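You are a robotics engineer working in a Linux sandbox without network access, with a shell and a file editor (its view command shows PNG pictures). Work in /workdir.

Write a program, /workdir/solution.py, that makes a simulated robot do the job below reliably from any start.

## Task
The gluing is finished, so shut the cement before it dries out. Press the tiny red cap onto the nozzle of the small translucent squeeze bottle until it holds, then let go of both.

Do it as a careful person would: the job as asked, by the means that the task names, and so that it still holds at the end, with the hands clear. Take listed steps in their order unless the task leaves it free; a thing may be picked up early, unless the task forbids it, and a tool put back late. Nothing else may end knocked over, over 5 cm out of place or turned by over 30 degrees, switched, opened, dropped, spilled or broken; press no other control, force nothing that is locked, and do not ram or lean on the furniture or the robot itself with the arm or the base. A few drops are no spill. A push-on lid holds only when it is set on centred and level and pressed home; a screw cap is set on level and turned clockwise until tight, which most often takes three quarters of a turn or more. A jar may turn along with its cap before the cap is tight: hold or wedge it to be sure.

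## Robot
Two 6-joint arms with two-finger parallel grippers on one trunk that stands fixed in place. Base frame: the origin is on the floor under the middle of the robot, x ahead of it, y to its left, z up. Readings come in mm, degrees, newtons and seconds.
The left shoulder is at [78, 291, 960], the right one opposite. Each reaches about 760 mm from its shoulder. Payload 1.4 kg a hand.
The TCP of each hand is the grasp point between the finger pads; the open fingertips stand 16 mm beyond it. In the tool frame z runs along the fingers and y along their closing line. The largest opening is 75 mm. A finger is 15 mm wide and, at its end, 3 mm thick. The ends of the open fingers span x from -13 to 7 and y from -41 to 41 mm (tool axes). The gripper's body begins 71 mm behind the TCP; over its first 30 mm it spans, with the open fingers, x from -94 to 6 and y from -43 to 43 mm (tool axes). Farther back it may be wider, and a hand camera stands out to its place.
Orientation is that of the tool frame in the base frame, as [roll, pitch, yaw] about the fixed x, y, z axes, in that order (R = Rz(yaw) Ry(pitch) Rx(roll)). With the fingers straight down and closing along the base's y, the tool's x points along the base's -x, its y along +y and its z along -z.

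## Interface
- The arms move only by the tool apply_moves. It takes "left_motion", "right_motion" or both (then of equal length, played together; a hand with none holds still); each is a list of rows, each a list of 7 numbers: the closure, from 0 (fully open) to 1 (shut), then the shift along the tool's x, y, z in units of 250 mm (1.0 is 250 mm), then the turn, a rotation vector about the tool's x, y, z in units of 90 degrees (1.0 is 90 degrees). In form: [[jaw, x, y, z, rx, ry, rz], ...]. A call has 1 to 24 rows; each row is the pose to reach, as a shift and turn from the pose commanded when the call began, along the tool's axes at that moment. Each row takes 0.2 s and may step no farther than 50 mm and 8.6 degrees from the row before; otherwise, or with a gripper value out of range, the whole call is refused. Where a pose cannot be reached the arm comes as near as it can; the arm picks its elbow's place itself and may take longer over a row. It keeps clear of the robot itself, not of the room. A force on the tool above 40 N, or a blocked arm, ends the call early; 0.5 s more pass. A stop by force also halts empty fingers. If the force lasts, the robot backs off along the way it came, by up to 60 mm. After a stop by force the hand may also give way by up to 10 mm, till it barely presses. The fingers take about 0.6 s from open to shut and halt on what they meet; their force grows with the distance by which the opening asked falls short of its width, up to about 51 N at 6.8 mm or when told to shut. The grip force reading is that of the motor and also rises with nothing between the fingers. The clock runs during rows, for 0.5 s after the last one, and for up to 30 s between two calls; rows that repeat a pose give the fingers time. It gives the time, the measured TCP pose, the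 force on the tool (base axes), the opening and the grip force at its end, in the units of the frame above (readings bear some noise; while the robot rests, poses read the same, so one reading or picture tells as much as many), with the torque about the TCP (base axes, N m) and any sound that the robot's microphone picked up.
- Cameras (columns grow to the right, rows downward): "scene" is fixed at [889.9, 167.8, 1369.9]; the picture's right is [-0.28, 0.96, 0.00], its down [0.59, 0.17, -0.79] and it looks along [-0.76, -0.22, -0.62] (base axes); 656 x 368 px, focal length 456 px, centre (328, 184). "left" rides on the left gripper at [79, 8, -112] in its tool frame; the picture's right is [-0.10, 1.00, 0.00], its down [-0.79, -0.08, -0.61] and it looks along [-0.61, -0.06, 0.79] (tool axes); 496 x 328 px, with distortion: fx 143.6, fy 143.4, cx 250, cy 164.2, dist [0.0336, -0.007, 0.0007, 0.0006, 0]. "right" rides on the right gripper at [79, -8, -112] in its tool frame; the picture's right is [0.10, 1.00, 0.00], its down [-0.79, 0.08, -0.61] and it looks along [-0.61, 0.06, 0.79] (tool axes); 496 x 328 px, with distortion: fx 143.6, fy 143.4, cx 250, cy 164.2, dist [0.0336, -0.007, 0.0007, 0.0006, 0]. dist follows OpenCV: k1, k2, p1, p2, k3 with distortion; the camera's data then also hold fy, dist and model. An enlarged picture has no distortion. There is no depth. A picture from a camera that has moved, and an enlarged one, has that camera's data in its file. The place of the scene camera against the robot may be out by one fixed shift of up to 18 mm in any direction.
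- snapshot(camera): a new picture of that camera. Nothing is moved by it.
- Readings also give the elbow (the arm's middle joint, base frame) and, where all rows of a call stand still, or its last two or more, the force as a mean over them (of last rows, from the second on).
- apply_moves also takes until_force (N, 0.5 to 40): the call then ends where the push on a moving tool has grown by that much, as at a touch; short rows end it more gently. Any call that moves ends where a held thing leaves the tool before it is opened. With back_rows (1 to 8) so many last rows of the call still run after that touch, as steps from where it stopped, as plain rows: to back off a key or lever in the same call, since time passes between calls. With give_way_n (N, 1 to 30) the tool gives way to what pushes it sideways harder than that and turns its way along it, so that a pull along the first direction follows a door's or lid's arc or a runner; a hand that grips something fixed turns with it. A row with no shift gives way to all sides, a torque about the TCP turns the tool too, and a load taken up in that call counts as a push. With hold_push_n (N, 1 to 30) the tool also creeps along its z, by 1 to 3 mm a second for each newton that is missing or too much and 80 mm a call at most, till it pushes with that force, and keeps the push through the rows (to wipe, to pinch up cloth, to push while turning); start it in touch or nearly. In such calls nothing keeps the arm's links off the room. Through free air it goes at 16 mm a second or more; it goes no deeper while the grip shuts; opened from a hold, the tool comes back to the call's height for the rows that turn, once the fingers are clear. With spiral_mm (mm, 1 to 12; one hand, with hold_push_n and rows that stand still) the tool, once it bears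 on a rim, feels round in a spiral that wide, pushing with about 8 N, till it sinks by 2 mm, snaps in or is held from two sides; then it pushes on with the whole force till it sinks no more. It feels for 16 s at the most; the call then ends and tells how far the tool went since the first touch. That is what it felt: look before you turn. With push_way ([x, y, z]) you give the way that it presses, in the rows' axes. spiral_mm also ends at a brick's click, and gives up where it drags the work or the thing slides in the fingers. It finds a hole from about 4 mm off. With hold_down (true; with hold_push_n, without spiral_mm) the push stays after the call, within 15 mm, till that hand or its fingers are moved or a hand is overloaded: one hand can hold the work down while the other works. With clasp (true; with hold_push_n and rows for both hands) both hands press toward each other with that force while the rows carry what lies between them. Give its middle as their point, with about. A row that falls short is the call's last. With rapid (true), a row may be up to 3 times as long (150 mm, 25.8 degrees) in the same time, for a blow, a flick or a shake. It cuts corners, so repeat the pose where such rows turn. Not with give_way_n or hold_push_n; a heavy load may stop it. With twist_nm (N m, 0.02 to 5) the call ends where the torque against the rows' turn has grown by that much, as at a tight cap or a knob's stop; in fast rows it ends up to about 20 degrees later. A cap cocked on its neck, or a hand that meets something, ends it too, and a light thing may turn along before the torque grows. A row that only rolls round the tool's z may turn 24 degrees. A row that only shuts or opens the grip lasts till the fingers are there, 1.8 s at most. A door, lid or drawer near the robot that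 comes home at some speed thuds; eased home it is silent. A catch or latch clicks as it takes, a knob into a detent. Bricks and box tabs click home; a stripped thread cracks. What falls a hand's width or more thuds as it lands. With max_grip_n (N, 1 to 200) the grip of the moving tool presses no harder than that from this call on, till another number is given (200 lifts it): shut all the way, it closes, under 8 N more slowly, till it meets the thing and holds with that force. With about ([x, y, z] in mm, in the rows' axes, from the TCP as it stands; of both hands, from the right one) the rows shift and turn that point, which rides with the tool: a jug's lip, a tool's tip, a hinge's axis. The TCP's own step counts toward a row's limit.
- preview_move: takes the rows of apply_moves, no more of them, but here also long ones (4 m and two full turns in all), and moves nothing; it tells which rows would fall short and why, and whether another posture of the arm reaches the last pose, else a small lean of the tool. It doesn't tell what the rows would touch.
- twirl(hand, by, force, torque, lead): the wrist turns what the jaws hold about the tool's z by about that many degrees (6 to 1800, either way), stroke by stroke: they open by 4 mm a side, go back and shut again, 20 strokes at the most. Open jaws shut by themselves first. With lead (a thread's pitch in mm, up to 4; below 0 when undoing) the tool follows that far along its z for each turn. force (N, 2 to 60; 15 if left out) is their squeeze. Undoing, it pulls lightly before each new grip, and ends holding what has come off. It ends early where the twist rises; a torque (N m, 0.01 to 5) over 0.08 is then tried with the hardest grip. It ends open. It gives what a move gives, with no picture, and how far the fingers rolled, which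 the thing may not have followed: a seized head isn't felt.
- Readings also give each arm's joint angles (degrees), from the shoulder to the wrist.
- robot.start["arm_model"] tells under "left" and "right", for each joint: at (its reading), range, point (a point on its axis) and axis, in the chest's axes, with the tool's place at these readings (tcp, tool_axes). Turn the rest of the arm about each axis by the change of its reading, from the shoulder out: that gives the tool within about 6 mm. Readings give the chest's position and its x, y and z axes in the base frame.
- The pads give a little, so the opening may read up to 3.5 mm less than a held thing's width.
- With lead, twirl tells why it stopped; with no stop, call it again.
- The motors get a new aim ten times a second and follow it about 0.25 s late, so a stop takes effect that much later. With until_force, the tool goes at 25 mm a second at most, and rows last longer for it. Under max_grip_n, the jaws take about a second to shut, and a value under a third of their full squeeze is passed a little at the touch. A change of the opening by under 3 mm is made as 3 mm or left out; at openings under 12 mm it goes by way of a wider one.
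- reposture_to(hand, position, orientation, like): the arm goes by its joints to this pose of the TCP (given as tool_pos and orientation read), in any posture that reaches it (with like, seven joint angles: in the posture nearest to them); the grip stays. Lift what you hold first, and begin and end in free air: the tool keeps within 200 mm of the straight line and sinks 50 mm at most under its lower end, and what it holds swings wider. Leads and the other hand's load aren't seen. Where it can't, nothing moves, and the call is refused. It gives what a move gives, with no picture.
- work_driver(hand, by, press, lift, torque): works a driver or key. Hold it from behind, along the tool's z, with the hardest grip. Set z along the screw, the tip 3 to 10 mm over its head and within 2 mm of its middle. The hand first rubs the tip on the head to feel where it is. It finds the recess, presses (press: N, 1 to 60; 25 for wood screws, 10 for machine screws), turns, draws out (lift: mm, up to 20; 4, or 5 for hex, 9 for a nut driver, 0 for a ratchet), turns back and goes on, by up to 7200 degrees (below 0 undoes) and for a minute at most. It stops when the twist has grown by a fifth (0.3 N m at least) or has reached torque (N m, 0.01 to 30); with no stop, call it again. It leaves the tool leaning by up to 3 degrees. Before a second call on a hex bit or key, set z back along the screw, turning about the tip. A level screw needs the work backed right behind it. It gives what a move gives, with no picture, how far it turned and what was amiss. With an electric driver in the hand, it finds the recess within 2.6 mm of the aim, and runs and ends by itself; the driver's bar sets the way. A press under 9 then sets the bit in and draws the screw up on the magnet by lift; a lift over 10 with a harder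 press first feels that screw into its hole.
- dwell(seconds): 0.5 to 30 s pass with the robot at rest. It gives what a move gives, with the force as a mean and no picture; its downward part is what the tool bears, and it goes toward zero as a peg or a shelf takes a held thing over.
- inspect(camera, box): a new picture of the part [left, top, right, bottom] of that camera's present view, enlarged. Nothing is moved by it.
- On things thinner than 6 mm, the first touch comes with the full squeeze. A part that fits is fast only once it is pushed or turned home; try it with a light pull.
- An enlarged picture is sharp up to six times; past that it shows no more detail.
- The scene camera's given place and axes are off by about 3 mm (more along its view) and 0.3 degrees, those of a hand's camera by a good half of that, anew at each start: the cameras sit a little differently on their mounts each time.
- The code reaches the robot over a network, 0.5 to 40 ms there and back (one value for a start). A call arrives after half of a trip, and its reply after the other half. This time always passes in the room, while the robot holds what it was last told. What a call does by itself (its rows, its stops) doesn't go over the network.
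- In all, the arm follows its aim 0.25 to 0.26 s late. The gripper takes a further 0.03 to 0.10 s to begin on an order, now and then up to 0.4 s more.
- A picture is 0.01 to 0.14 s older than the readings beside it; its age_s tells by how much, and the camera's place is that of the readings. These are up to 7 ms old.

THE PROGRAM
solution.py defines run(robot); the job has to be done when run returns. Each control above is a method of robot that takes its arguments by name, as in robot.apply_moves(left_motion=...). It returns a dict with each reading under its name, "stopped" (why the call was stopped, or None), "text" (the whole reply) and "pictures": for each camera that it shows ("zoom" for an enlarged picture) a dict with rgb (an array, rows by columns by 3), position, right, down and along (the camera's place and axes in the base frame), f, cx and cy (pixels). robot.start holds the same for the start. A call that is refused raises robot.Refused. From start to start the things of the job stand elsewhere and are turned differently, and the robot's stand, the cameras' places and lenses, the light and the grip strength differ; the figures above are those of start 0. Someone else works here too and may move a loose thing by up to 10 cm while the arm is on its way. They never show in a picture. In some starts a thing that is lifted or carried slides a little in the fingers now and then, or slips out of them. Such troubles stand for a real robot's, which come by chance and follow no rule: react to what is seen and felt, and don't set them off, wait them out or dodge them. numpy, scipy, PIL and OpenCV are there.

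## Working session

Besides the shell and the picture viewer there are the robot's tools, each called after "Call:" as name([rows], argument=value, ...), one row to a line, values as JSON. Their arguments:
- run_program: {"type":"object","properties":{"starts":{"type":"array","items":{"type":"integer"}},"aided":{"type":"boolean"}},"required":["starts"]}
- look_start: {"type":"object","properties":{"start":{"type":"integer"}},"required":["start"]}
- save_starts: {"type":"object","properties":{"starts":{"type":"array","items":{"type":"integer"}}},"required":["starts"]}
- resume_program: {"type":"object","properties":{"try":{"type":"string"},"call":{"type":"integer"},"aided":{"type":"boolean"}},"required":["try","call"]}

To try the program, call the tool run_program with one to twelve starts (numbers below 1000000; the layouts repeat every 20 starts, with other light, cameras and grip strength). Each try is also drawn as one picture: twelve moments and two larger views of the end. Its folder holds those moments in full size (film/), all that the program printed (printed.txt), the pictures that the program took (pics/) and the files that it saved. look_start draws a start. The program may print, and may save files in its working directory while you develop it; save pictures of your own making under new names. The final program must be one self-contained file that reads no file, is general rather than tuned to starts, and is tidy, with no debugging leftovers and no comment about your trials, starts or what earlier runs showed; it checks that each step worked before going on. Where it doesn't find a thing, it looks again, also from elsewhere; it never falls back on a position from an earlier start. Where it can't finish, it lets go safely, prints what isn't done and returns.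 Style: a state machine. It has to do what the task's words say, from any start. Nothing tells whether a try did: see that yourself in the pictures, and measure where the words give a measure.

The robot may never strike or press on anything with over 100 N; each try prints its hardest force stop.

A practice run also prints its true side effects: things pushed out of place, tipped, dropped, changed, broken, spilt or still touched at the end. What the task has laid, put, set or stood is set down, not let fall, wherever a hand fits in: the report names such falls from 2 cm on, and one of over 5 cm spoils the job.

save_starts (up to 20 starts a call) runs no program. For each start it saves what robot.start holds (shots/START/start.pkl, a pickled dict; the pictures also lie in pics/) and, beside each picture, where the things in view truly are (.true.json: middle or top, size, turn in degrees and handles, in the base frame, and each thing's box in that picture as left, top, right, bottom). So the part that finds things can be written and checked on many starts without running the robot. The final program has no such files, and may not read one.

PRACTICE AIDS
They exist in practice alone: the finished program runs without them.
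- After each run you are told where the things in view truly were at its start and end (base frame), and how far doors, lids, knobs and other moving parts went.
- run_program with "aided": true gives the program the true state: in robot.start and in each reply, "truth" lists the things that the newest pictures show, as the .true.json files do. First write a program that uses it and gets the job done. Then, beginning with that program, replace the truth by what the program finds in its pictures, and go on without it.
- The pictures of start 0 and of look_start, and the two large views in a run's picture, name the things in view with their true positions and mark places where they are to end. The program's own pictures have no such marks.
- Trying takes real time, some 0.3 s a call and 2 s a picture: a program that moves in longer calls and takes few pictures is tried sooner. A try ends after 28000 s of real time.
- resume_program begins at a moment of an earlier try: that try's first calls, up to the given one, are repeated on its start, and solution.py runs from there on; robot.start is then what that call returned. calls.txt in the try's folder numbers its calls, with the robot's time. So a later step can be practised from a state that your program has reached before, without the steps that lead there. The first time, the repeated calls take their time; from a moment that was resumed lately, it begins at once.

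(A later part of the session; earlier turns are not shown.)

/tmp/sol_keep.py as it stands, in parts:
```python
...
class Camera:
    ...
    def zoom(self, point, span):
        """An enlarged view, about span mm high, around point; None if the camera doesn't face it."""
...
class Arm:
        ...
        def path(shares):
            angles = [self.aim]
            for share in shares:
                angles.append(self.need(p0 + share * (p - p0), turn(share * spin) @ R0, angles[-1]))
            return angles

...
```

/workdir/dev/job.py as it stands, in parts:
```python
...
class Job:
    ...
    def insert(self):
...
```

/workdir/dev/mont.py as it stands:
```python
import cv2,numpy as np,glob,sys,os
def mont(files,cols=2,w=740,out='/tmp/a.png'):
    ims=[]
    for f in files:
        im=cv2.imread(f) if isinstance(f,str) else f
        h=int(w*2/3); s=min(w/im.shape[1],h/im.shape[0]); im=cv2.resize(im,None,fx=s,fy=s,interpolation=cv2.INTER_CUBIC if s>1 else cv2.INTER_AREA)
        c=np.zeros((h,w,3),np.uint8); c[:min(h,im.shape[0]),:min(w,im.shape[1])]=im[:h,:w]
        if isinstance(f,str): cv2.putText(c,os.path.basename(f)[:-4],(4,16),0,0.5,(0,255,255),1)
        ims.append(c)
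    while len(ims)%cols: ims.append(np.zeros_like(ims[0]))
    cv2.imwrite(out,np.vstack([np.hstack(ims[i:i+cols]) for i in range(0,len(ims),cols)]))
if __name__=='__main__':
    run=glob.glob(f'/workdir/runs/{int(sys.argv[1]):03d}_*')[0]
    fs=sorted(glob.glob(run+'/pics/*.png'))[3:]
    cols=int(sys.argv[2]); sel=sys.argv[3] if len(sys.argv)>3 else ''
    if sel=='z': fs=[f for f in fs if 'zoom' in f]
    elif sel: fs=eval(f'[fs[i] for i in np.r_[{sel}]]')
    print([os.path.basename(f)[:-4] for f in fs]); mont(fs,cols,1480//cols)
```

Call:
run_program(starts=[2000,2001,2002,2003,2004,2005,2006,2007,2008,2009,2010,2011], aided=false)

```text
start 2000: the program ran to its end; ended at 83 s after 58 calls; force stops 0; side effects: none; picture: runs/077_start2000/film.png
truly, at the start (base frame, mm): squeeze bottle of plastic cement middle [337.0, 43.0, 791.0], turned 175.0 degrees; square yellow-rimmed tray middle [469.0, 346.0, 760.0], turned -42.0 degrees
truly, at the end (base frame, mm): squeeze bottle of plastic cement middle [338.0, 43.0, 791.0], turned 175.0 degrees; red cap of the cement bottle middle [338.0, 43.0, 834.0], turned -20.0 degrees; square yellow-rimmed tray middle [469.0, 346.0, 760.0], turned -42.0 degrees
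The cap is pressed onto the bottle.

start 2001: the program ran to its end; ended at 87 s after 58 calls; force stops 0; side effects: none; picture: runs/077_start2001/film.png
truly, at the start (base frame, mm): squeeze bottle of plastic cement middle [409.0, -22.0, 791.0], turned 127.0 degrees; square yellow-rimmed tray middle [469.0, 346.0, 760.0], turned -42.0 degrees
truly, at the end (base frame, mm): squeeze bottle of plastic cement middle [410.0, -21.0, 791.0], turned 127.0 degrees; square yellow-rimmed tray middle [469.0, 346.0, 760.0], turned -42.0 degrees; red cap of the cement bottle middle [410.0, -21.0, 834.0], turned -37.0 degrees
The cap is pressed onto the bottle.

start 2002: the program ran to its end; ended at 90 s after 64 calls; force stops 0; side effects: none; picture: runs/077_start2002/film.png
truly, at the start (base frame, mm): squeeze bottle of plastic cement middle [475.0, 2.0, 791.0], turned -86.0 degrees; square yellow-rimmed tray middle [469.0, 346.0, 760.0], turned -42.0 degrees; red cap of the cement bottle middle [573.0, -49.0, 756.0], turned -45.0 degrees
truly, at the end (base frame, mm): squeeze bottle of plastic cement middle [475.0, 2.0, 791.0], turned -86.0 degrees; square yellow-rimmed tray middle [469.0, 346.0, 760.0], turned -42.0 degrees; red cap of the cement bottle middle [475.0, 2.0, 834.0], turned -38.0 degrees
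truly, parts that move: thumb key of the lighter slides from 0 (shut) to 5 (open) mm: -0 at the start, -0 to -0 on the way, -0 at the end
The cap is pressed onto the bottle.

start 2003: the program ran to its end; ended at 106 s after 69 calls; force stops 0; side effects: none; picture: runs/077_start2003/film.png
truly, at the start (base frame, mm): squeeze bottle of plastic cement middle [556.0, 18.0, 791.0], turned 150.0 degrees; square yellow-rimmed tray middle [504.0, 381.0, 760.0], turned -42.0 degrees; red cap of the cement bottle middle [608.0, -14.0, 756.0], turned -45.0 degrees
truly, at the end (base frame, mm): squeeze bottle of plastic cement middle [557.0, 19.0, 791.0], turned 150.0 degrees; square yellow-rimmed tray middle [504.0, 381.0, 760.0], turned -42.0 degrees; red cap of the cement bottle middle [557.0, 19.0, 834.0], turned -86.0 degrees
The cap is pressed onto the bottle.

start 2004: the program ran to its end; ended at 90 s after 62 calls; force stops 0; side effects: none; picture: runs/077_start2004/film.png
truly, at the start (base frame, mm): squeeze bottle of plastic cement middle [342.0, 26.0, 791.0], turned -171.0 degrees; square yellow-rimmed tray middle [433.0, 381.0, 760.0], turned -42.0 degrees; red cap of the cement bottle middle [537.0, -14.0, 756.0], turned -45.0 degrees
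truly, at the end (base frame, mm): squeeze bottle of plastic cement middle [342.0, 26.0, 791.0], turned -171.0 degrees; square yellow-rimmed tray middle [433.0, 381.0, 760.0], turned -42.0 degrees; red cap of the cement bottle middle [342.0, 26.0, 834.0], turned -26.0 degrees
The cap is pressed onto the bottle.

start 2005: the program ran to its end; ended at 91 s after 63 calls; force stops 0; side effects: none; picture: runs/077_start2005/film.png
truly, at the start (base frame, mm): squeeze bottle of plastic cement middle [368.0, 53.0, 791.0], turned -22.0 degrees; square yellow-rimmed tray middle [469.0, 275.0, 760.0], turned -42.0 degrees; red cap of the cement bottle middle [573.0, -120.0, 756.0], turned -45.0 degrees
truly, at the end (base frame, mm): squeeze bottle of plastic cement middle [369.0, 53.0, 791.0], turned -22.0 degrees; red cap of the cement bottle middle [369.0, 53.0, 834.0], turned -19.0 degrees; square yellow-rimmed tray middle [469.0, 275.0, 760.0], turned -42.0 degrees; sponge middle [339.0, 622.0, 769.0]; mobile phone middle [612.0, 429.0, 754.0], turned 23.0 degrees
The cap is pressed onto the bottle.

start 2006: the program ran to its end; ended at 86 s after 56 calls; force stops 0; side effects: none; picture: runs/077_start2006/film.png
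truly, at the start (base frame, mm): squeeze bottle of plastic cement middle [414.0, -19.0, 791.0], turned -83.0 degrees; square yellow-rimmed tray middle [433.0, 310.0, 760.0], turned -42.0 degrees; red cap of the cement bottle middle [537.0, -85.0, 756.0], turned -45.0 degrees
truly, at the end (base frame, mm): squeeze bottle of plastic cement middle [414.0, -19.0, 791.0], turned -83.0 degrees; square yellow-rimmed tray middle [433.0, 310.0, 760.0], turned -42.0 degrees; red cap of the cement bottle middle [414.0, -19.0, 834.0], turned -35.0 degrees; sponge middle [304.0, 658.0, 769.0]; mobile phone middle [577.0, 464.0, 754.0], turned 23.0 degrees
truly, parts that move: thumb key of the lighter slides from 0 (shut) to 5 (open) mm: -0 at the start, -0 to -0 on the way, -0 at the end
The cap is pressed onto the bottle.

start 2007: the program ran to its end; ended at 96 s after 62 calls; force stops 0; side effects: none; picture: runs/077_start2007/film.png
truly, at the start (base frame, mm): squeeze bottle of plastic cement middle [419.0, 18.0, 791.0], turned 110.0 degrees; square yellow-rimmed tray middle [469.0, 416.0, 760.0], turned -42.0 degrees
truly, at the end (base frame, mm): squeeze bottle of plastic cement middle [420.0, 18.0, 791.0], turned 110.0 degrees; square yellow-rimmed tray middle [469.0, 416.0, 760.0], turned -42.0 degrees; red cap of the cement bottle middle [420.0, 18.0, 834.0], turned -36.0 degrees
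The cap is pressed onto the bottle.

start 2008: the program ran to its end; ended at 101 s after 66 calls; force stops 0; side effects: none; picture: runs/077_start2008/film.png
truly, at the start (base frame, mm): squeeze bottle of plastic cement middle [639.0, 30.0, 791.0], turned 175.0 degrees; square yellow-rimmed tray middle [539.0, 346.0, 760.0], turned -42.0 degrees
truly, at the end (base frame, mm): squeeze bottle of plastic cement middle [640.0, 30.0, 791.0], turned 175.0 degrees; square yellow-rimmed tray middle [539.0, 346.0, 760.0], turned -42.0 degrees
truly, parts that move: thumb key of the lighter slides from 0 (shut) to 5 (open) mm: -0 at the start, -0 to -0 on the way, -0 at the end
The cap is pressed onto the bottle.

start 2009: the program ran to its end; ended at 105 s after 66 calls; force stops 0; side effects: none; picture: runs/077_start2009/film.png
truly, at the start (base frame, mm): squeeze bottle of plastic cement middle [613.0, 101.0, 791.0], turned 117.0 degrees; square yellow-rimmed tray middle [504.0, 310.0, 760.0], turned -42.0 degrees; red cap of the cement bottle middle [608.0, -85.0, 756.0], turned -45.0 degrees
truly, at the end (base frame, mm): squeeze bottle of plastic cement middle [613.0, 101.0, 791.0], turned 117.0 degrees; square yellow-rimmed tray middle [504.0, 310.0, 760.0], turned -42.0 degrees; red cap of the cement bottle middle [613.0, 101.0, 834.0], turned -34.0 degrees; sponge middle [375.0, 658.0, 769.0]
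truly, parts that move: thumb key of the lighter slides from 0 (shut) to 5 (open) mm: -0 at the start, -0 to -0 on the way, -0 at the end
The cap is pressed onto the bottle.

start 2010: the program ran to its end; ended at 191 s after 120 calls; force stops 0; side effects: none; picture: runs/077_start2010/film.png
truly, at the start (base frame, mm): squeeze bottle of plastic cement middle [363.0, 31.0, 791.0], turned -114.0 degrees; square yellow-rimmed tray middle [504.0, 311.0, 760.0], turned -42.0 degrees
truly, at the end (base frame, mm): squeeze bottle of plastic cement middle [363.0, 30.0, 791.0], turned -114.0 degrees; red cap of the cement bottle middle [363.0, 30.0, 834.0], turned 132.0 degrees; square yellow-rimmed tray middle [504.0, 311.0, 760.0], turned -42.0 degrees; sponge middle [375.0, 658.0, 769.0]
Setback in carry: the right arm stopped short.
The cap is pressed onto the bottle.

start 2011: the program ran to its end; ended at 94 s after 63 calls; force stops 0; side effects: none; picture: runs/077_start2011/film.png
truly, at the start (base frame, mm): squeeze bottle of plastic cement middle [384.0, -9.0, 791.0], turned 61.0 degrees; red cap of the cement bottle middle [537.0, -85.0, 756.0], turned -45.0 degrees; square yellow-rimmed tray middle [433.0, 311.0, 760.0], turned -42.0 degrees
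truly, at the end (base frame, mm): squeeze bottle of plastic cement middle [385.0, -9.0, 791.0], turned 61.0 degrees; square yellow-rimmed tray middle [433.0, 311.0, 760.0], turned -42.0 degrees; red cap of the cement bottle middle [385.0, -9.0, 834.0], turned -31.0 degrees; mobile phone middle [577.0, 464.0, 754.0], turned 23.0 degrees
truly, parts that move: thumb key of the lighter slides from 0 (shut) to 5 (open) mm: -0 at the start, -0 to -0 on the way, -0 at the end
The cap is pressed onto the bottle.
```

```bash
cd /workdir; for s in 2008 2010 2003 2009; do ls runs/077_start$s/pics/*zoom.png | tail -2; done; python3 - <<'E'
import sys,glob,cv2
sys.path.insert(0,'/workdir/dev')
from mont import mont
ims=[]
for s in range(2000,2012):
    f=sorted(glob.glob(f'/workdir/runs/077_start{s}/pics/*zoom.png'))[-1]
    im=cv2.imread(f); cv2.putText(im,str(s),(4,24),0,0.8,(0,255,255),2); ims.append(im)
mont(ims,4,370)
E
```

```text
runs/077_start2008/pics/072_zoom.png
runs/077_start2008/pics/073_zoom.png
runs/077_start2010/pics/138_zoom.png
runs/077_start2010/pics/139_zoom.png
runs/077_start2003/pics/075_zoom.png
runs/077_start2003/pics/076_zoom.png
runs/077_start2009/pics/072_zoom.png
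runs/077_start2009/pics/073_zoom.png
```

View /tmp/a.png

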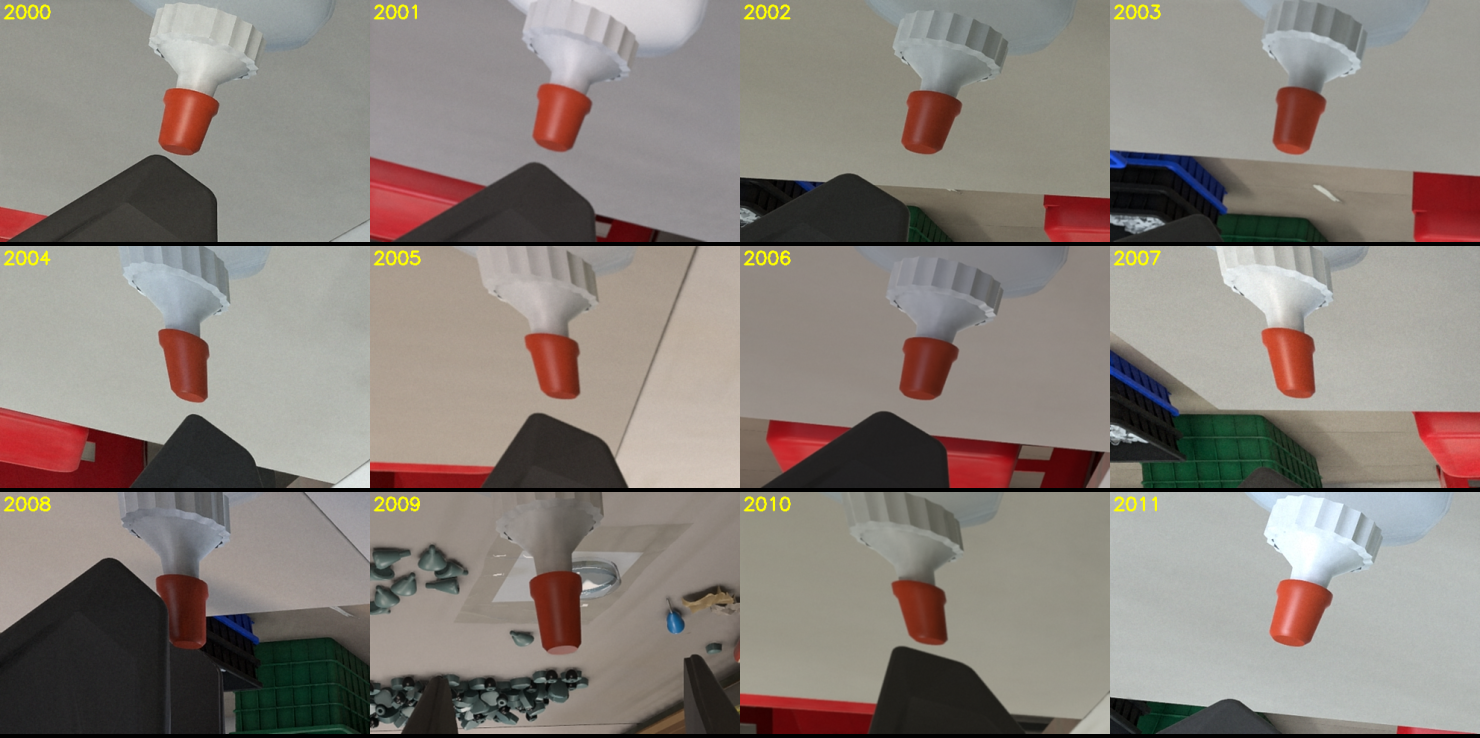

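View /workdir/runs/077_start2010/film.png

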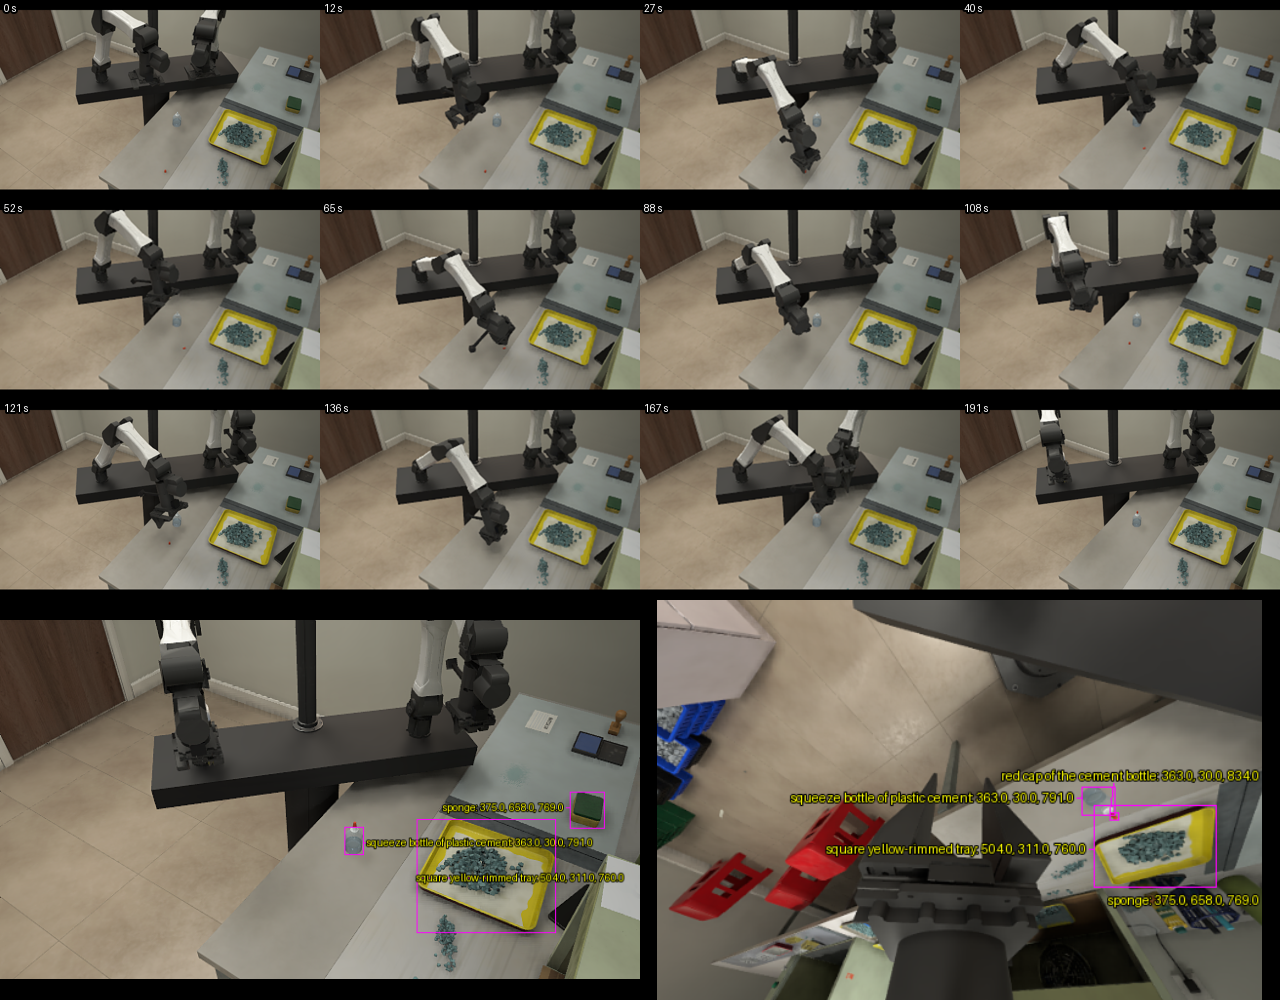

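Call:
run_program(starts=[2012,2013,2014,2015,2016,2017,2018,2019,2020,2021,2022,2023], aided=false)

```text
start 2012: the program ran to its end; ended at 88 s after 56 calls; force stops 0; side effects: none; picture: runs/078_start2012/film.png
truly, at the start (base frame, mm): squeeze bottle of plastic cement middle [466.0, 8.0, 791.0], turned 62.0 degrees; square yellow-rimmed tray middle [469.0, 275.0, 760.0], turned -42.0 degrees; red cap of the cement bottle middle [573.0, -120.0, 756.0], turned -45.0 degrees
truly, at the end (base frame, mm): squeeze bottle of plastic cement middle [467.0, 8.0, 791.0], turned 61.0 degrees; square yellow-rimmed tray middle [469.0, 275.0, 760.0], turned -42.0 degrees; red cap of the cement bottle middle [467.0, 8.0, 834.0], turned -25.0 degrees; sponge middle [339.0, 622.0, 769.0]; mobile phone middle [612.0, 429.0, 754.0], turned 23.0 degrees
The cap is pressed onto the bottle.

start 2013: the program ran to its end; ended at 98 s after 62 calls; force stops 0; side effects: none; picture: runs/078_start2013/film.png
truly, at the start (base frame, mm): squeeze bottle of plastic cement middle [513.0, -103.0, 791.0], turned -153.0 degrees; square yellow-rimmed tray middle [469.0, 275.0, 760.0], turned -42.0 degrees; red cap of the cement bottle middle [573.0, -120.0, 756.0], turned -45.0 degrees
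truly, at the end (base frame, mm): squeeze bottle of plastic cement middle [514.0, -103.0, 791.0], turned -153.0 degrees; square yellow-rimmed tray middle [469.0, 275.0, 760.0], turned -42.0 degrees; red cap of the cement bottle middle [514.0, -103.0, 834.0], turned 1.0 degrees; sponge middle [339.0, 622.0, 769.0]; mobile phone middle [612.0, 429.0, 754.0], turned 23.0 degrees
The cap is pressed onto the bottle.

start 2014: the program ran to its end; ended at 100 s after 65 calls; force stops 0; side effects: none; picture: runs/078_start2014/film.png
truly, at the start (base frame, mm): squeeze bottle of plastic cement middle [512.0, -7.0, 791.0], turned -169.0 degrees; square yellow-rimmed tray middle [433.0, 311.0, 760.0], turned -42.0 degrees; red cap of the cement bottle middle [537.0, -85.0, 756.0], turned -45.0 degrees
truly, at the end (base frame, mm): squeeze bottle of plastic cement middle [512.0, -7.0, 791.0], turned -169.0 degrees; square yellow-rimmed tray middle [433.0, 311.0, 760.0], turned -42.0 degrees; red cap of the cement bottle middle [512.0, -7.0, 834.0], turned -42.0 degrees; sponge middle [304.0, 658.0, 769.0]; mobile phone middle [577.0, 464.0, 754.0], turned 23.0 degrees
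truly, parts that move: thumb key of the lighter slides from 0 (shut) to 5 (open) mm: -0 at the start, -0 to -0 on the way, -0 at the end
The cap is pressed onto the bottle.

start 2015: the program ran to its end; ended at 109 s after 73 calls; force stops 0; side effects: none; picture: runs/078_start2015/film.png
truly, at the start (base frame, mm): squeeze bottle of plastic cement middle [530.0, -102.0, 791.0], turned 80.0 degrees; square yellow-rimmed tray middle [504.0, 310.0, 760.0], turned -42.0 degrees
truly, at the end (base frame, mm): squeeze bottle of plastic cement middle [532.0, -101.0, 791.0], turned 80.0 degrees; square yellow-rimmed tray middle [504.0, 310.0, 760.0], turned -42.0 degrees; red cap of the cement bottle middle [532.0, -101.0, 834.0], turned -54.0 degrees; sponge middle [375.0, 658.0, 769.0]
Setback in insert: the cap didn't slide onto the nozzle.
The cap is pressed onto the bottle.

start 2016: the program ran to its end; ended at 90 s after 61 calls; force stops 0; side effects: none; picture: runs/078_start2016/film.png
truly, at the start (base frame, mm): squeeze bottle of plastic cement middle [523.0, -14.0, 791.0], turned 145.0 degrees; square yellow-rimmed tray middle [433.0, 310.0, 760.0], turned -42.0 degrees; plain-headed moulding middle [653.0, 55.0, 754.0], turned -20.0 degrees; cone peg middle [672.0, -33.0, 752.0], turned -155.0 degrees
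truly, at the end (base frame, mm): squeeze bottle of plastic cement middle [523.0, -14.0, 791.0], turned 145.0 degrees; square yellow-rimmed tray middle [433.0, 310.0, 760.0], turned -42.0 degrees; red cap of the cement bottle middle [523.0, -14.0, 834.0], turned -46.0 degrees; sponge middle [304.0, 658.0, 769.0]; mobile phone middle [577.0, 464.0, 754.0], turned 23.0 degrees
The cap is pressed onto the bottle.

start 2017: the program ran to its end; ended at 96 s after 67 calls; force stops 0; side effects: none; picture: runs/078_start2017/film.png
truly, at the start (base frame, mm): squeeze bottle of plastic cement middle [423.0, 38.0, 791.0], turned -136.0 degrees; square yellow-rimmed tray middle [469.0, 416.0, 760.0], turned -42.0 degrees; red cap of the cement bottle middle [573.0, 21.0, 756.0], turned -45.0 degrees
truly, at the end (base frame, mm): squeeze bottle of plastic cement middle [423.0, 39.0, 791.0], turned -136.0 degrees; square yellow-rimmed tray middle [469.0, 416.0, 760.0], turned -42.0 degrees; red cap of the cement bottle middle [423.0, 39.0, 834.0], turned -34.0 degrees
The cap is pressed onto the bottle.

start 2018: the program ran to its end; ended at 86 s after 66 calls; force stops 0; side effects: none; picture: runs/078_start2018/film.png
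truly, at the start (base frame, mm): squeeze bottle of plastic cement middle [320.0, 127.0, 791.0], turned -2.0 degrees; square yellow-rimmed tray middle [433.0, 381.0, 760.0], turned -42.0 degrees
truly, at the end (base frame, mm): squeeze bottle of plastic cement middle [320.0, 128.0, 791.0], turned -2.0 degrees; red cap of the cement bottle middle [320.0, 128.0, 834.0], turned -17.0 degrees; square yellow-rimmed tray middle [433.0, 381.0, 760.0], turned -42.0 degrees
The cap is pressed onto the bottle.

start 2019: the program ran to its end; ended at 93 s after 63 calls; force stops 0; side effects: none; picture: runs/078_start2019/film.png
truly, at the start (base frame, mm): squeeze bottle of plastic cement middle [435.0, -76.0, 791.0], turned -91.0 degrees; red cap of the cement bottle middle [573.0, -120.0, 756.0], turned -45.0 degrees; square yellow-rimmed tray middle [469.0, 275.0, 760.0], turned -42.0 degrees
truly, at the end (base frame, mm): squeeze bottle of plastic cement middle [435.0, -75.0, 791.0], turned -91.0 degrees; square yellow-rimmed tray middle [469.0, 275.0, 760.0], turned -42.0 degrees; red cap of the cement bottle middle [435.0, -75.0, 834.0], turned -32.0 degrees; sponge middle [339.0, 622.0, 769.0]; mobile phone middle [612.0, 429.0, 754.0], turned 23.0 degrees
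The cap is pressed onto the bottle.

start 2020: the program ran to its end; ended at 84 s after 59 calls; force stops 0; side effects: none; picture: runs/078_start2020/film.png
truly, at the start (base frame, mm): squeeze bottle of plastic cement middle [337.0, 43.0, 791.0], turned 175.0 degrees; square yellow-rimmed tray middle [469.0, 346.0, 760.0], turned -42.0 degrees; red cap of the cement bottle middle [573.0, -49.0, 756.0], turned -45.0 degrees
truly, at the end (base frame, mm): squeeze bottle of plastic cement middle [337.0, 44.0, 791.0], turned 175.0 degrees; red cap of the cement bottle middle [337.0, 44.0, 834.0], turned -20.0 degrees; square yellow-rimmed tray middle [469.0, 346.0, 760.0], turned -42.0 degrees
The cap is pressed onto the bottle.

start 2021: the program ran to its end; ended at 94 s after 58 calls; force stops 0; side effects: none; picture: runs/078_start2021/film.png
truly, at the start (base frame, mm): squeeze bottle of plastic cement middle [409.0, -22.0, 791.0], turned 127.0 degrees; square yellow-rimmed tray middle [469.0, 346.0, 760.0], turned -42.0 degrees; red cap of the cement bottle middle [573.0, -49.0, 756.0], turned -45.0 degrees
truly, at the end (base frame, mm): squeeze bottle of plastic cement middle [410.0, -22.0, 791.0], turned 127.0 degrees; square yellow-rimmed tray middle [469.0, 346.0, 760.0], turned -42.0 degrees; red cap of the cement bottle middle [410.0, -22.0, 834.0], turned -32.0 degrees
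The cap is pressed onto the bottle.

start 2022: the program ran to its end; ended at 87 s after 63 calls; force stops 0; side effects: none; picture: runs/078_start2022/film.png
truly, at the start (base frame, mm): squeeze bottle of plastic cement middle [475.0, 1.0, 791.0], turned -86.0 degrees; square yellow-rimmed tray middle [469.0, 346.0, 760.0], turned -42.0 degrees; red cap of the cement bottle middle [573.0, -49.0, 756.0], turned -45.0 degrees
truly, at the end (base frame, mm): squeeze bottle of plastic cement middle [475.0, 2.0, 791.0], turned -86.0 degrees; square yellow-rimmed tray middle [469.0, 346.0, 760.0], turned -42.0 degrees; red cap of the cement bottle middle [475.0, 2.0, 834.0], turned -38.0 degrees
truly, parts that move: thumb key of the lighter slides from 0 (shut) to 5 (open) mm: -0 at the start, -0 to -0 on the way, -0 at the end
The cap is pressed onto the bottle.

start 2023: the program ran to its end; ended at 102 s after 66 calls; force stops 0; side effects: none; picture: runs/078_start2023/film.png
truly, at the start (base frame, mm): squeeze bottle of plastic cement middle [556.0, 18.0, 791.0], turned 150.0 degrees; square yellow-rimmed tray middle [504.0, 381.0, 760.0], turned -42.0 degrees; red cap of the cement bottle middle [608.0, -14.0, 756.0], turned -45.0 degrees
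truly, at the end (base frame, mm): squeeze bottle of plastic cement middle [556.0, 19.0, 791.0], turned 151.0 degrees; square yellow-rimmed tray middle [504.0, 381.0, 760.0], turned -42.0 degrees; red cap of the cement bottle middle [556.0, 19.0, 834.0], turned -78.0 degrees
The cap is pressed onto the bottle.
```

Call:
run_program(starts=[2024,2025,2026,2027,2028,2029,2030,2031,2032,2033,2034,2035], aided=false)

```text
start 2024: the program ran to its end; ended at 93 s after 62 calls; force stops 0; side effects: none; picture: runs/079_start2024/film.png
truly, at the start (base frame, mm): squeeze bottle of plastic cement middle [342.0, 25.0, 791.0], turned -171.0 degrees; red cap of the cement bottle middle [537.0, -14.0, 756.0], turned -45.0 degrees; square yellow-rimmed tray middle [433.0, 381.0, 760.0], turned -42.0 degrees
truly, at the end (base frame, mm): squeeze bottle of plastic cement middle [343.0, 26.0, 791.0], turned -171.0 degrees; square yellow-rimmed tray middle [433.0, 381.0, 760.0], turned -42.0 degrees; red cap of the cement bottle middle [343.0, 26.0, 834.0], turned -26.0 degrees
The cap is pressed onto the bottle.

start 2025: the program ran to its end; ended at 98 s after 63 calls; force stops 0; side effects: none; picture: runs/079_start2025/film.png
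truly, at the start (base frame, mm): squeeze bottle of plastic cement middle [368.0, 53.0, 791.0], turned -22.0 degrees; square yellow-rimmed tray middle [469.0, 275.0, 760.0], turned -42.0 degrees
truly, at the end (base frame, mm): squeeze bottle of plastic cement middle [369.0, 53.0, 791.0], turned -22.0 degrees; red cap of the cement bottle middle [369.0, 53.0, 834.0], turned -15.0 degrees; square yellow-rimmed tray middle [469.0, 275.0, 760.0], turned -42.0 degrees; sponge middle [339.0, 622.0, 769.0]; mobile phone middle [612.0, 429.0, 754.0], turned 23.0 degrees
The cap is pressed onto the bottle.

start 2026: the program ran to its end; ended at 90 s after 58 calls; force stops 0; side effects: none; picture: runs/079_start2026/film.png
truly, at the start (base frame, mm): squeeze bottle of plastic cement middle [414.0, -19.0, 791.0], turned -83.0 degrees; red cap of the cement bottle middle [537.0, -85.0, 756.0], turned -45.0 degrees; square yellow-rimmed tray middle [433.0, 311.0, 760.0], turned -42.0 degrees
truly, at the end (base frame, mm): squeeze bottle of plastic cement middle [414.0, -18.0, 791.0], turned -83.0 degrees; square yellow-rimmed tray middle [433.0, 311.0, 760.0], turned -42.0 degrees; red cap of the cement bottle middle [414.0, -18.0, 834.0], turned -32.0 degrees; sponge middle [304.0, 658.0, 769.0]; mobile phone middle [577.0, 464.0, 754.0], turned 23.0 degrees
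truly, parts that move: thumb key of the lighter slides from 0 (shut) to 5 (open) mm: -0 at the start, -0 to -0 on the way, -0 at the end
The cap is pressed onto the bottle.

start 2027: the program ran to its end; ended at 119 s after 76 calls; force stops 0; side effects: none; picture: runs/079_start2027/film.png
truly, at the start (base frame, mm): squeeze bottle of plastic cement middle [419.0, 18.0, 791.0], turned 110.0 degrees; red cap of the cement bottle middle [573.0, 21.0, 756.0], turned -45.0 degrees; square yellow-rimmed tray middle [469.0, 416.0, 760.0], turned -42.0 degrees
truly, at the end (base frame, mm): squeeze bottle of plastic cement middle [420.0, 18.0, 791.0], turned 110.0 degrees; square yellow-rimmed tray middle [469.0, 416.0, 760.0], turned -42.0 degrees; red cap of the cement bottle middle [420.0, 18.0, 834.0], turned -37.0 degrees
Setback in align: the cap doesn't show from the side.
The cap is pressed onto the bottle.

start 2028: the program ran to its end; ended at 114 s after 82 calls; force stops 0; side effects: none; picture: runs/079_start2028/film.png
truly, at the start (base frame, mm): squeeze bottle of plastic cement middle [639.0, 30.0, 791.0], turned 175.0 degrees; square yellow-rimmed tray middle [540.0, 346.0, 760.0], turned -42.0 degrees
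truly, at the end (base frame, mm): squeeze bottle of plastic cement middle [639.0, 30.0, 791.0], turned 174.0 degrees; square yellow-rimmed tray middle [540.0, 346.0, 760.0], turned -42.0 degrees
Setback in insert: the cap didn't slide onto the nozzle.
The cap is pressed onto the bottle.

start 2029: the program ran to its end; ended at 100 s after 59 calls; force stops 0; side effects: none; picture: runs/079_start2029/film.png
truly, at the start (base frame, mm): squeeze bottle of plastic cement middle [613.0, 101.0, 791.0], turned 117.0 degrees; square yellow-rimmed tray middle [504.0, 311.0, 760.0], turned -42.0 degrees; red cap of the cement bottle middle [608.0, -85.0, 756.0], turned -45.0 degrees
truly, at the end (base frame, mm): squeeze bottle of plastic cement middle [614.0, 100.0, 791.0], turned 117.0 degrees; square yellow-rimmed tray middle [504.0, 311.0, 760.0], turned -42.0 degrees; red cap of the cement bottle middle [614.0, 100.0, 834.0], turned -35.0 degrees; sponge middle [375.0, 658.0, 769.0]
The cap is pressed onto the bottle.

start 2030: the program ran to its end; ended at 93 s after 61 calls; force stops 0; side effects: none; picture: runs/079_start2030/film.png
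truly, at the start (base frame, mm): squeeze bottle of plastic cement middle [363.0, 30.0, 791.0], turned -114.0 degrees; square yellow-rimmed tray middle [504.0, 310.0, 760.0], turned -42.0 degrees
truly, at the end (base frame, mm): squeeze bottle of plastic cement middle [363.0, 30.0, 791.0], turned -114.0 degrees; red cap of the cement bottle middle [363.0, 30.0, 834.0], turned -17.0 degrees; square yellow-rimmed tray middle [504.0, 310.0, 760.0], turned -42.0 degrees; sponge middle [375.0, 658.0, 769.0]
The cap is pressed onto the bottle.

start 2031: the program ran to its end; ended at 98 s after 66 calls; force stops 0; side effects: none; picture: runs/079_start2031/film.png
truly, at the start (base frame, mm): squeeze bottle of plastic cement middle [384.0, -9.0, 791.0], turned 61.0 degrees; red cap of the cement bottle middle [537.0, -85.0, 756.0], turned -45.0 degrees; square yellow-rimmed tray middle [433.0, 310.0, 760.0], turned -42.0 degrees
truly, at the end (base frame, mm): squeeze bottle of plastic cement middle [385.0, -9.0, 791.0], turned 61.0 degrees; square yellow-rimmed tray middle [433.0, 310.0, 760.0], turned -42.0 degrees; red cap of the cement bottle middle [385.0, -9.0, 834.0], turned -30.0 degrees; sponge middle [304.0, 658.0, 769.0]; mobile phone middle [577.0, 464.0, 754.0], turned 23.0 degrees
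The cap is pressed onto the bottle.

start 2032: the program ran to its end; ended at 475 s after 298 calls; force stops 0; side effects: none; picture: runs/079_start2032/film.png
truly, at the start (base frame, mm): squeeze bottle of plastic cement middle [466.0, 8.0, 791.0], turned 62.0 degrees; red cap of the cement bottle middle [573.0, -120.0, 756.0], turned -45.0 degrees; square yellow-rimmed tray middle [469.0, 275.0, 760.0], turned -42.0 degrees
truly, at the end (base frame, mm): squeeze bottle of plastic cement middle [466.0, 8.0, 791.0], turned 62.0 degrees; square yellow-rimmed tray middle [469.0, 275.0, 760.0], turned -42.0 degrees; red cap of the cement bottle middle [466.0, 8.0, 834.0], turned 23.0 degrees; sponge middle [339.0, 622.0, 769.0]; mobile phone middle [612.0, 429.0, 754.0], turned 23.0 degrees
truly, parts that move: thumb key of the lighter slides from 0 (shut) to 5 (open) mm: -0 at the start, -0 to -0 on the way, -0 at the end
Setback in carry: the right arm stopped short.
Setback in carry: the left arm stopped short.
Setback in insert: it is unclear how the cap sits in the fingers.
Setback in align: the cap doesn't show from the side.
The cap is pressed onto the bottle.

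start 2033: the program ran to its end; ended at 106 s after 71 calls; force stops 0; side effects: none; picture: runs/079_start2033/film.png
truly, at the start (base frame, mm): squeeze bottle of plastic cement middle [513.0, -103.0, 791.0], turned -153.0 degrees; red cap of the cement bottle middle [573.0, -120.0, 756.0], turned -45.0 degrees; square yellow-rimmed tray middle [469.0, 275.0, 760.0], turned -42.0 degrees
truly, at the end (base frame, mm): squeeze bottle of plastic cement middle [514.0, -103.0, 791.0], turned -153.0 degrees; square yellow-rimmed tray middle [469.0, 275.0, 760.0], turned -42.0 degrees; red cap of the cement bottle middle [514.0, -103.0, 834.0], turned -31.0 degrees; sponge middle [339.0, 622.0, 769.0]; mobile phone middle [612.0, 429.0, 754.0], turned 23.0 degrees
The cap is pressed onto the bottle.

start 2034: the program ran to its end; ended at 88 s after 61 calls; force stops 0; side effects: none; picture: runs/079_start2034/film.png
truly, at the start (base frame, mm): squeeze bottle of plastic cement middle [512.0, -7.0, 791.0], turned -169.0 degrees; square yellow-rimmed tray middle [433.0, 311.0, 760.0], turned -42.0 degrees
truly, at the end (base frame, mm): squeeze bottle of plastic cement middle [512.0, -6.0, 791.0], turned -169.0 degrees; square yellow-rimmed tray middle [433.0, 311.0, 760.0], turned -42.0 degrees; red cap of the cement bottle middle [512.0, -6.0, 834.0], turned -35.0 degrees; sponge middle [304.0, 658.0, 769.0]; mobile phone middle [577.0, 464.0, 754.0], turned 23.0 degrees
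The cap is pressed onto the bottle.

start 2035: the program ran to its end; ended at 98 s after 63 calls; force stops 0; side effects: none; picture: runs/079_start2035/film.png
truly, at the start (base frame, mm): squeeze bottle of plastic cement middle [530.0, -102.0, 791.0], turned 80.0 degrees; red cap of the cement bottle middle [608.0, -85.0, 756.0], turned -45.0 degrees; square yellow-rimmed tray middle [504.0, 311.0, 760.0], turned -42.0 degrees
truly, at the end (base frame, mm): squeeze bottle of plastic cement middle [531.0, -101.0, 791.0], turned 80.0 degrees; square yellow-rimmed tray middle [504.0, 311.0, 760.0], turned -42.0 degrees; red cap of the cement bottle middle [531.0, -101.0, 834.0], turned -61.0 degrees; sponge middle [375.0, 658.0, 769.0]
The cap is pressed onto the bottle.
```

```bash
cd /workdir; cmp solution.py dev/final_v16.py && echo same; python3 - <<'E'
import sys,glob,cv2
sys.path.insert(0,'/workdir/dev')
from mont import mont
ims=[]
for s in range(2012,2036):
    f=sorted(glob.glob(f'/workdir/runs/07[89]_start{s}/pics/*zoom.png'))[-1]
    im=cv2.imread(f); cv2.putText(im,str(s),(4,24),0,0.8,(0,255,255),2); ims.append(im)
mont(ims,6,246)
E
```

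```text
same
```

View /tmp/a.png

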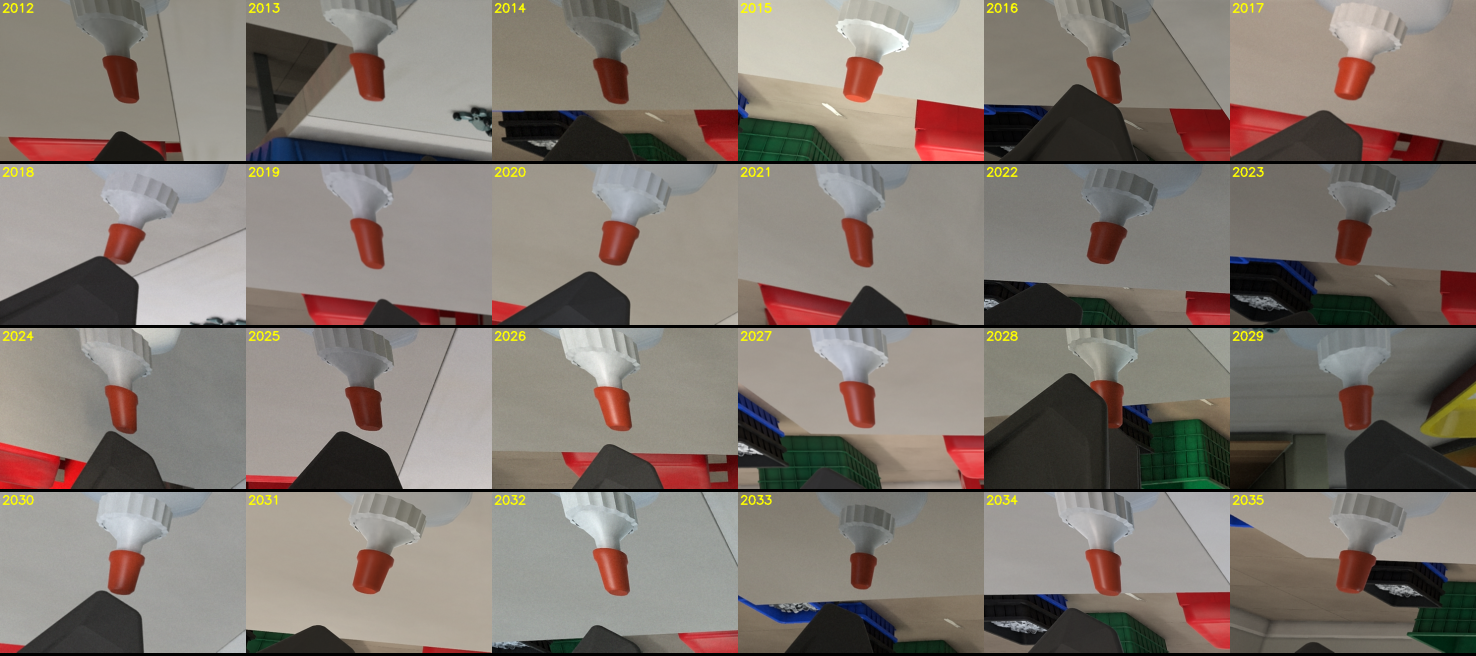

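View /workdir/runs/079_start2032/film.png

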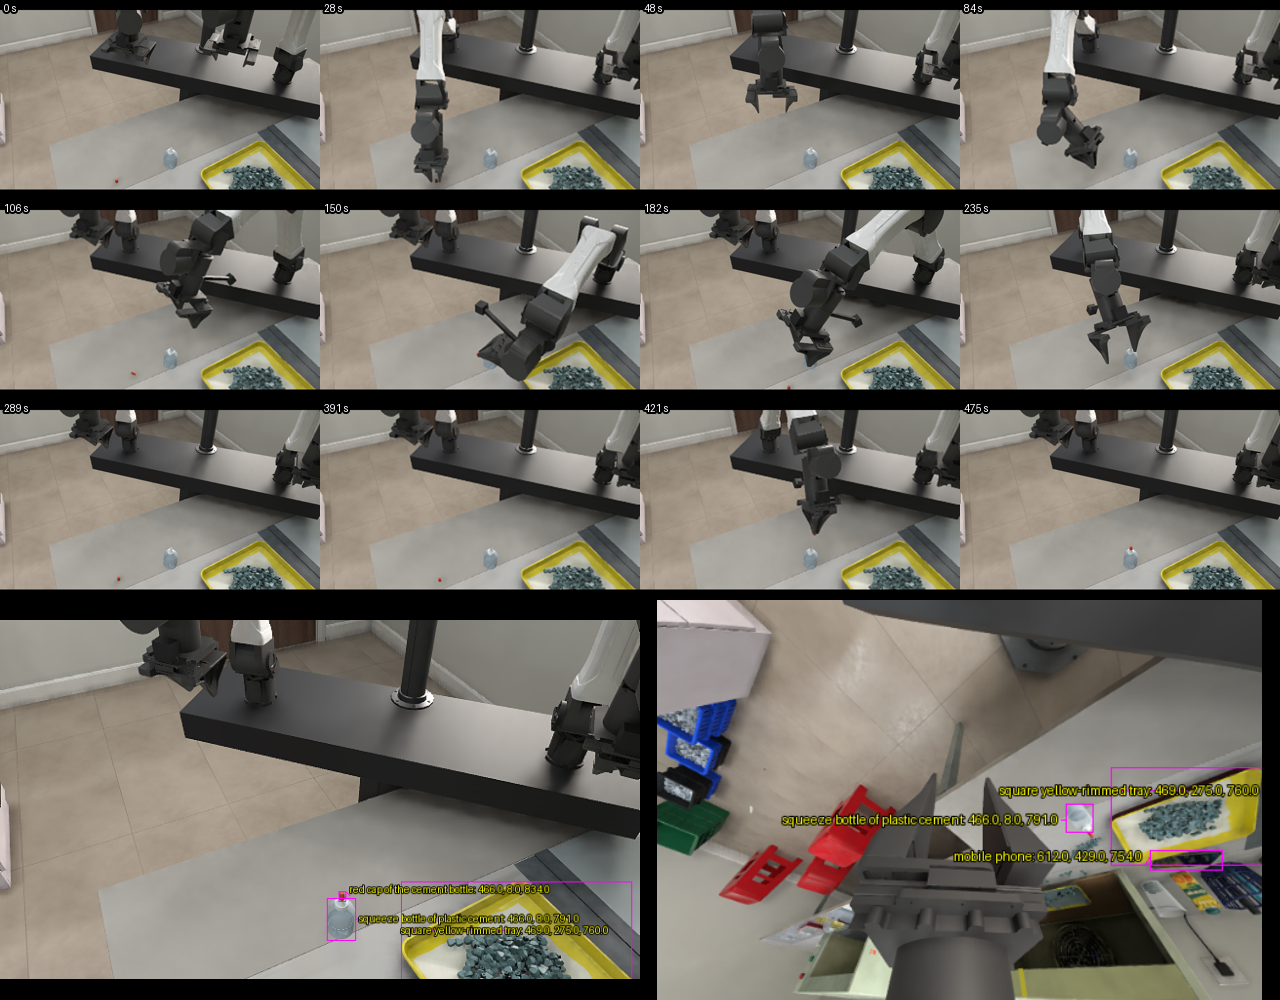

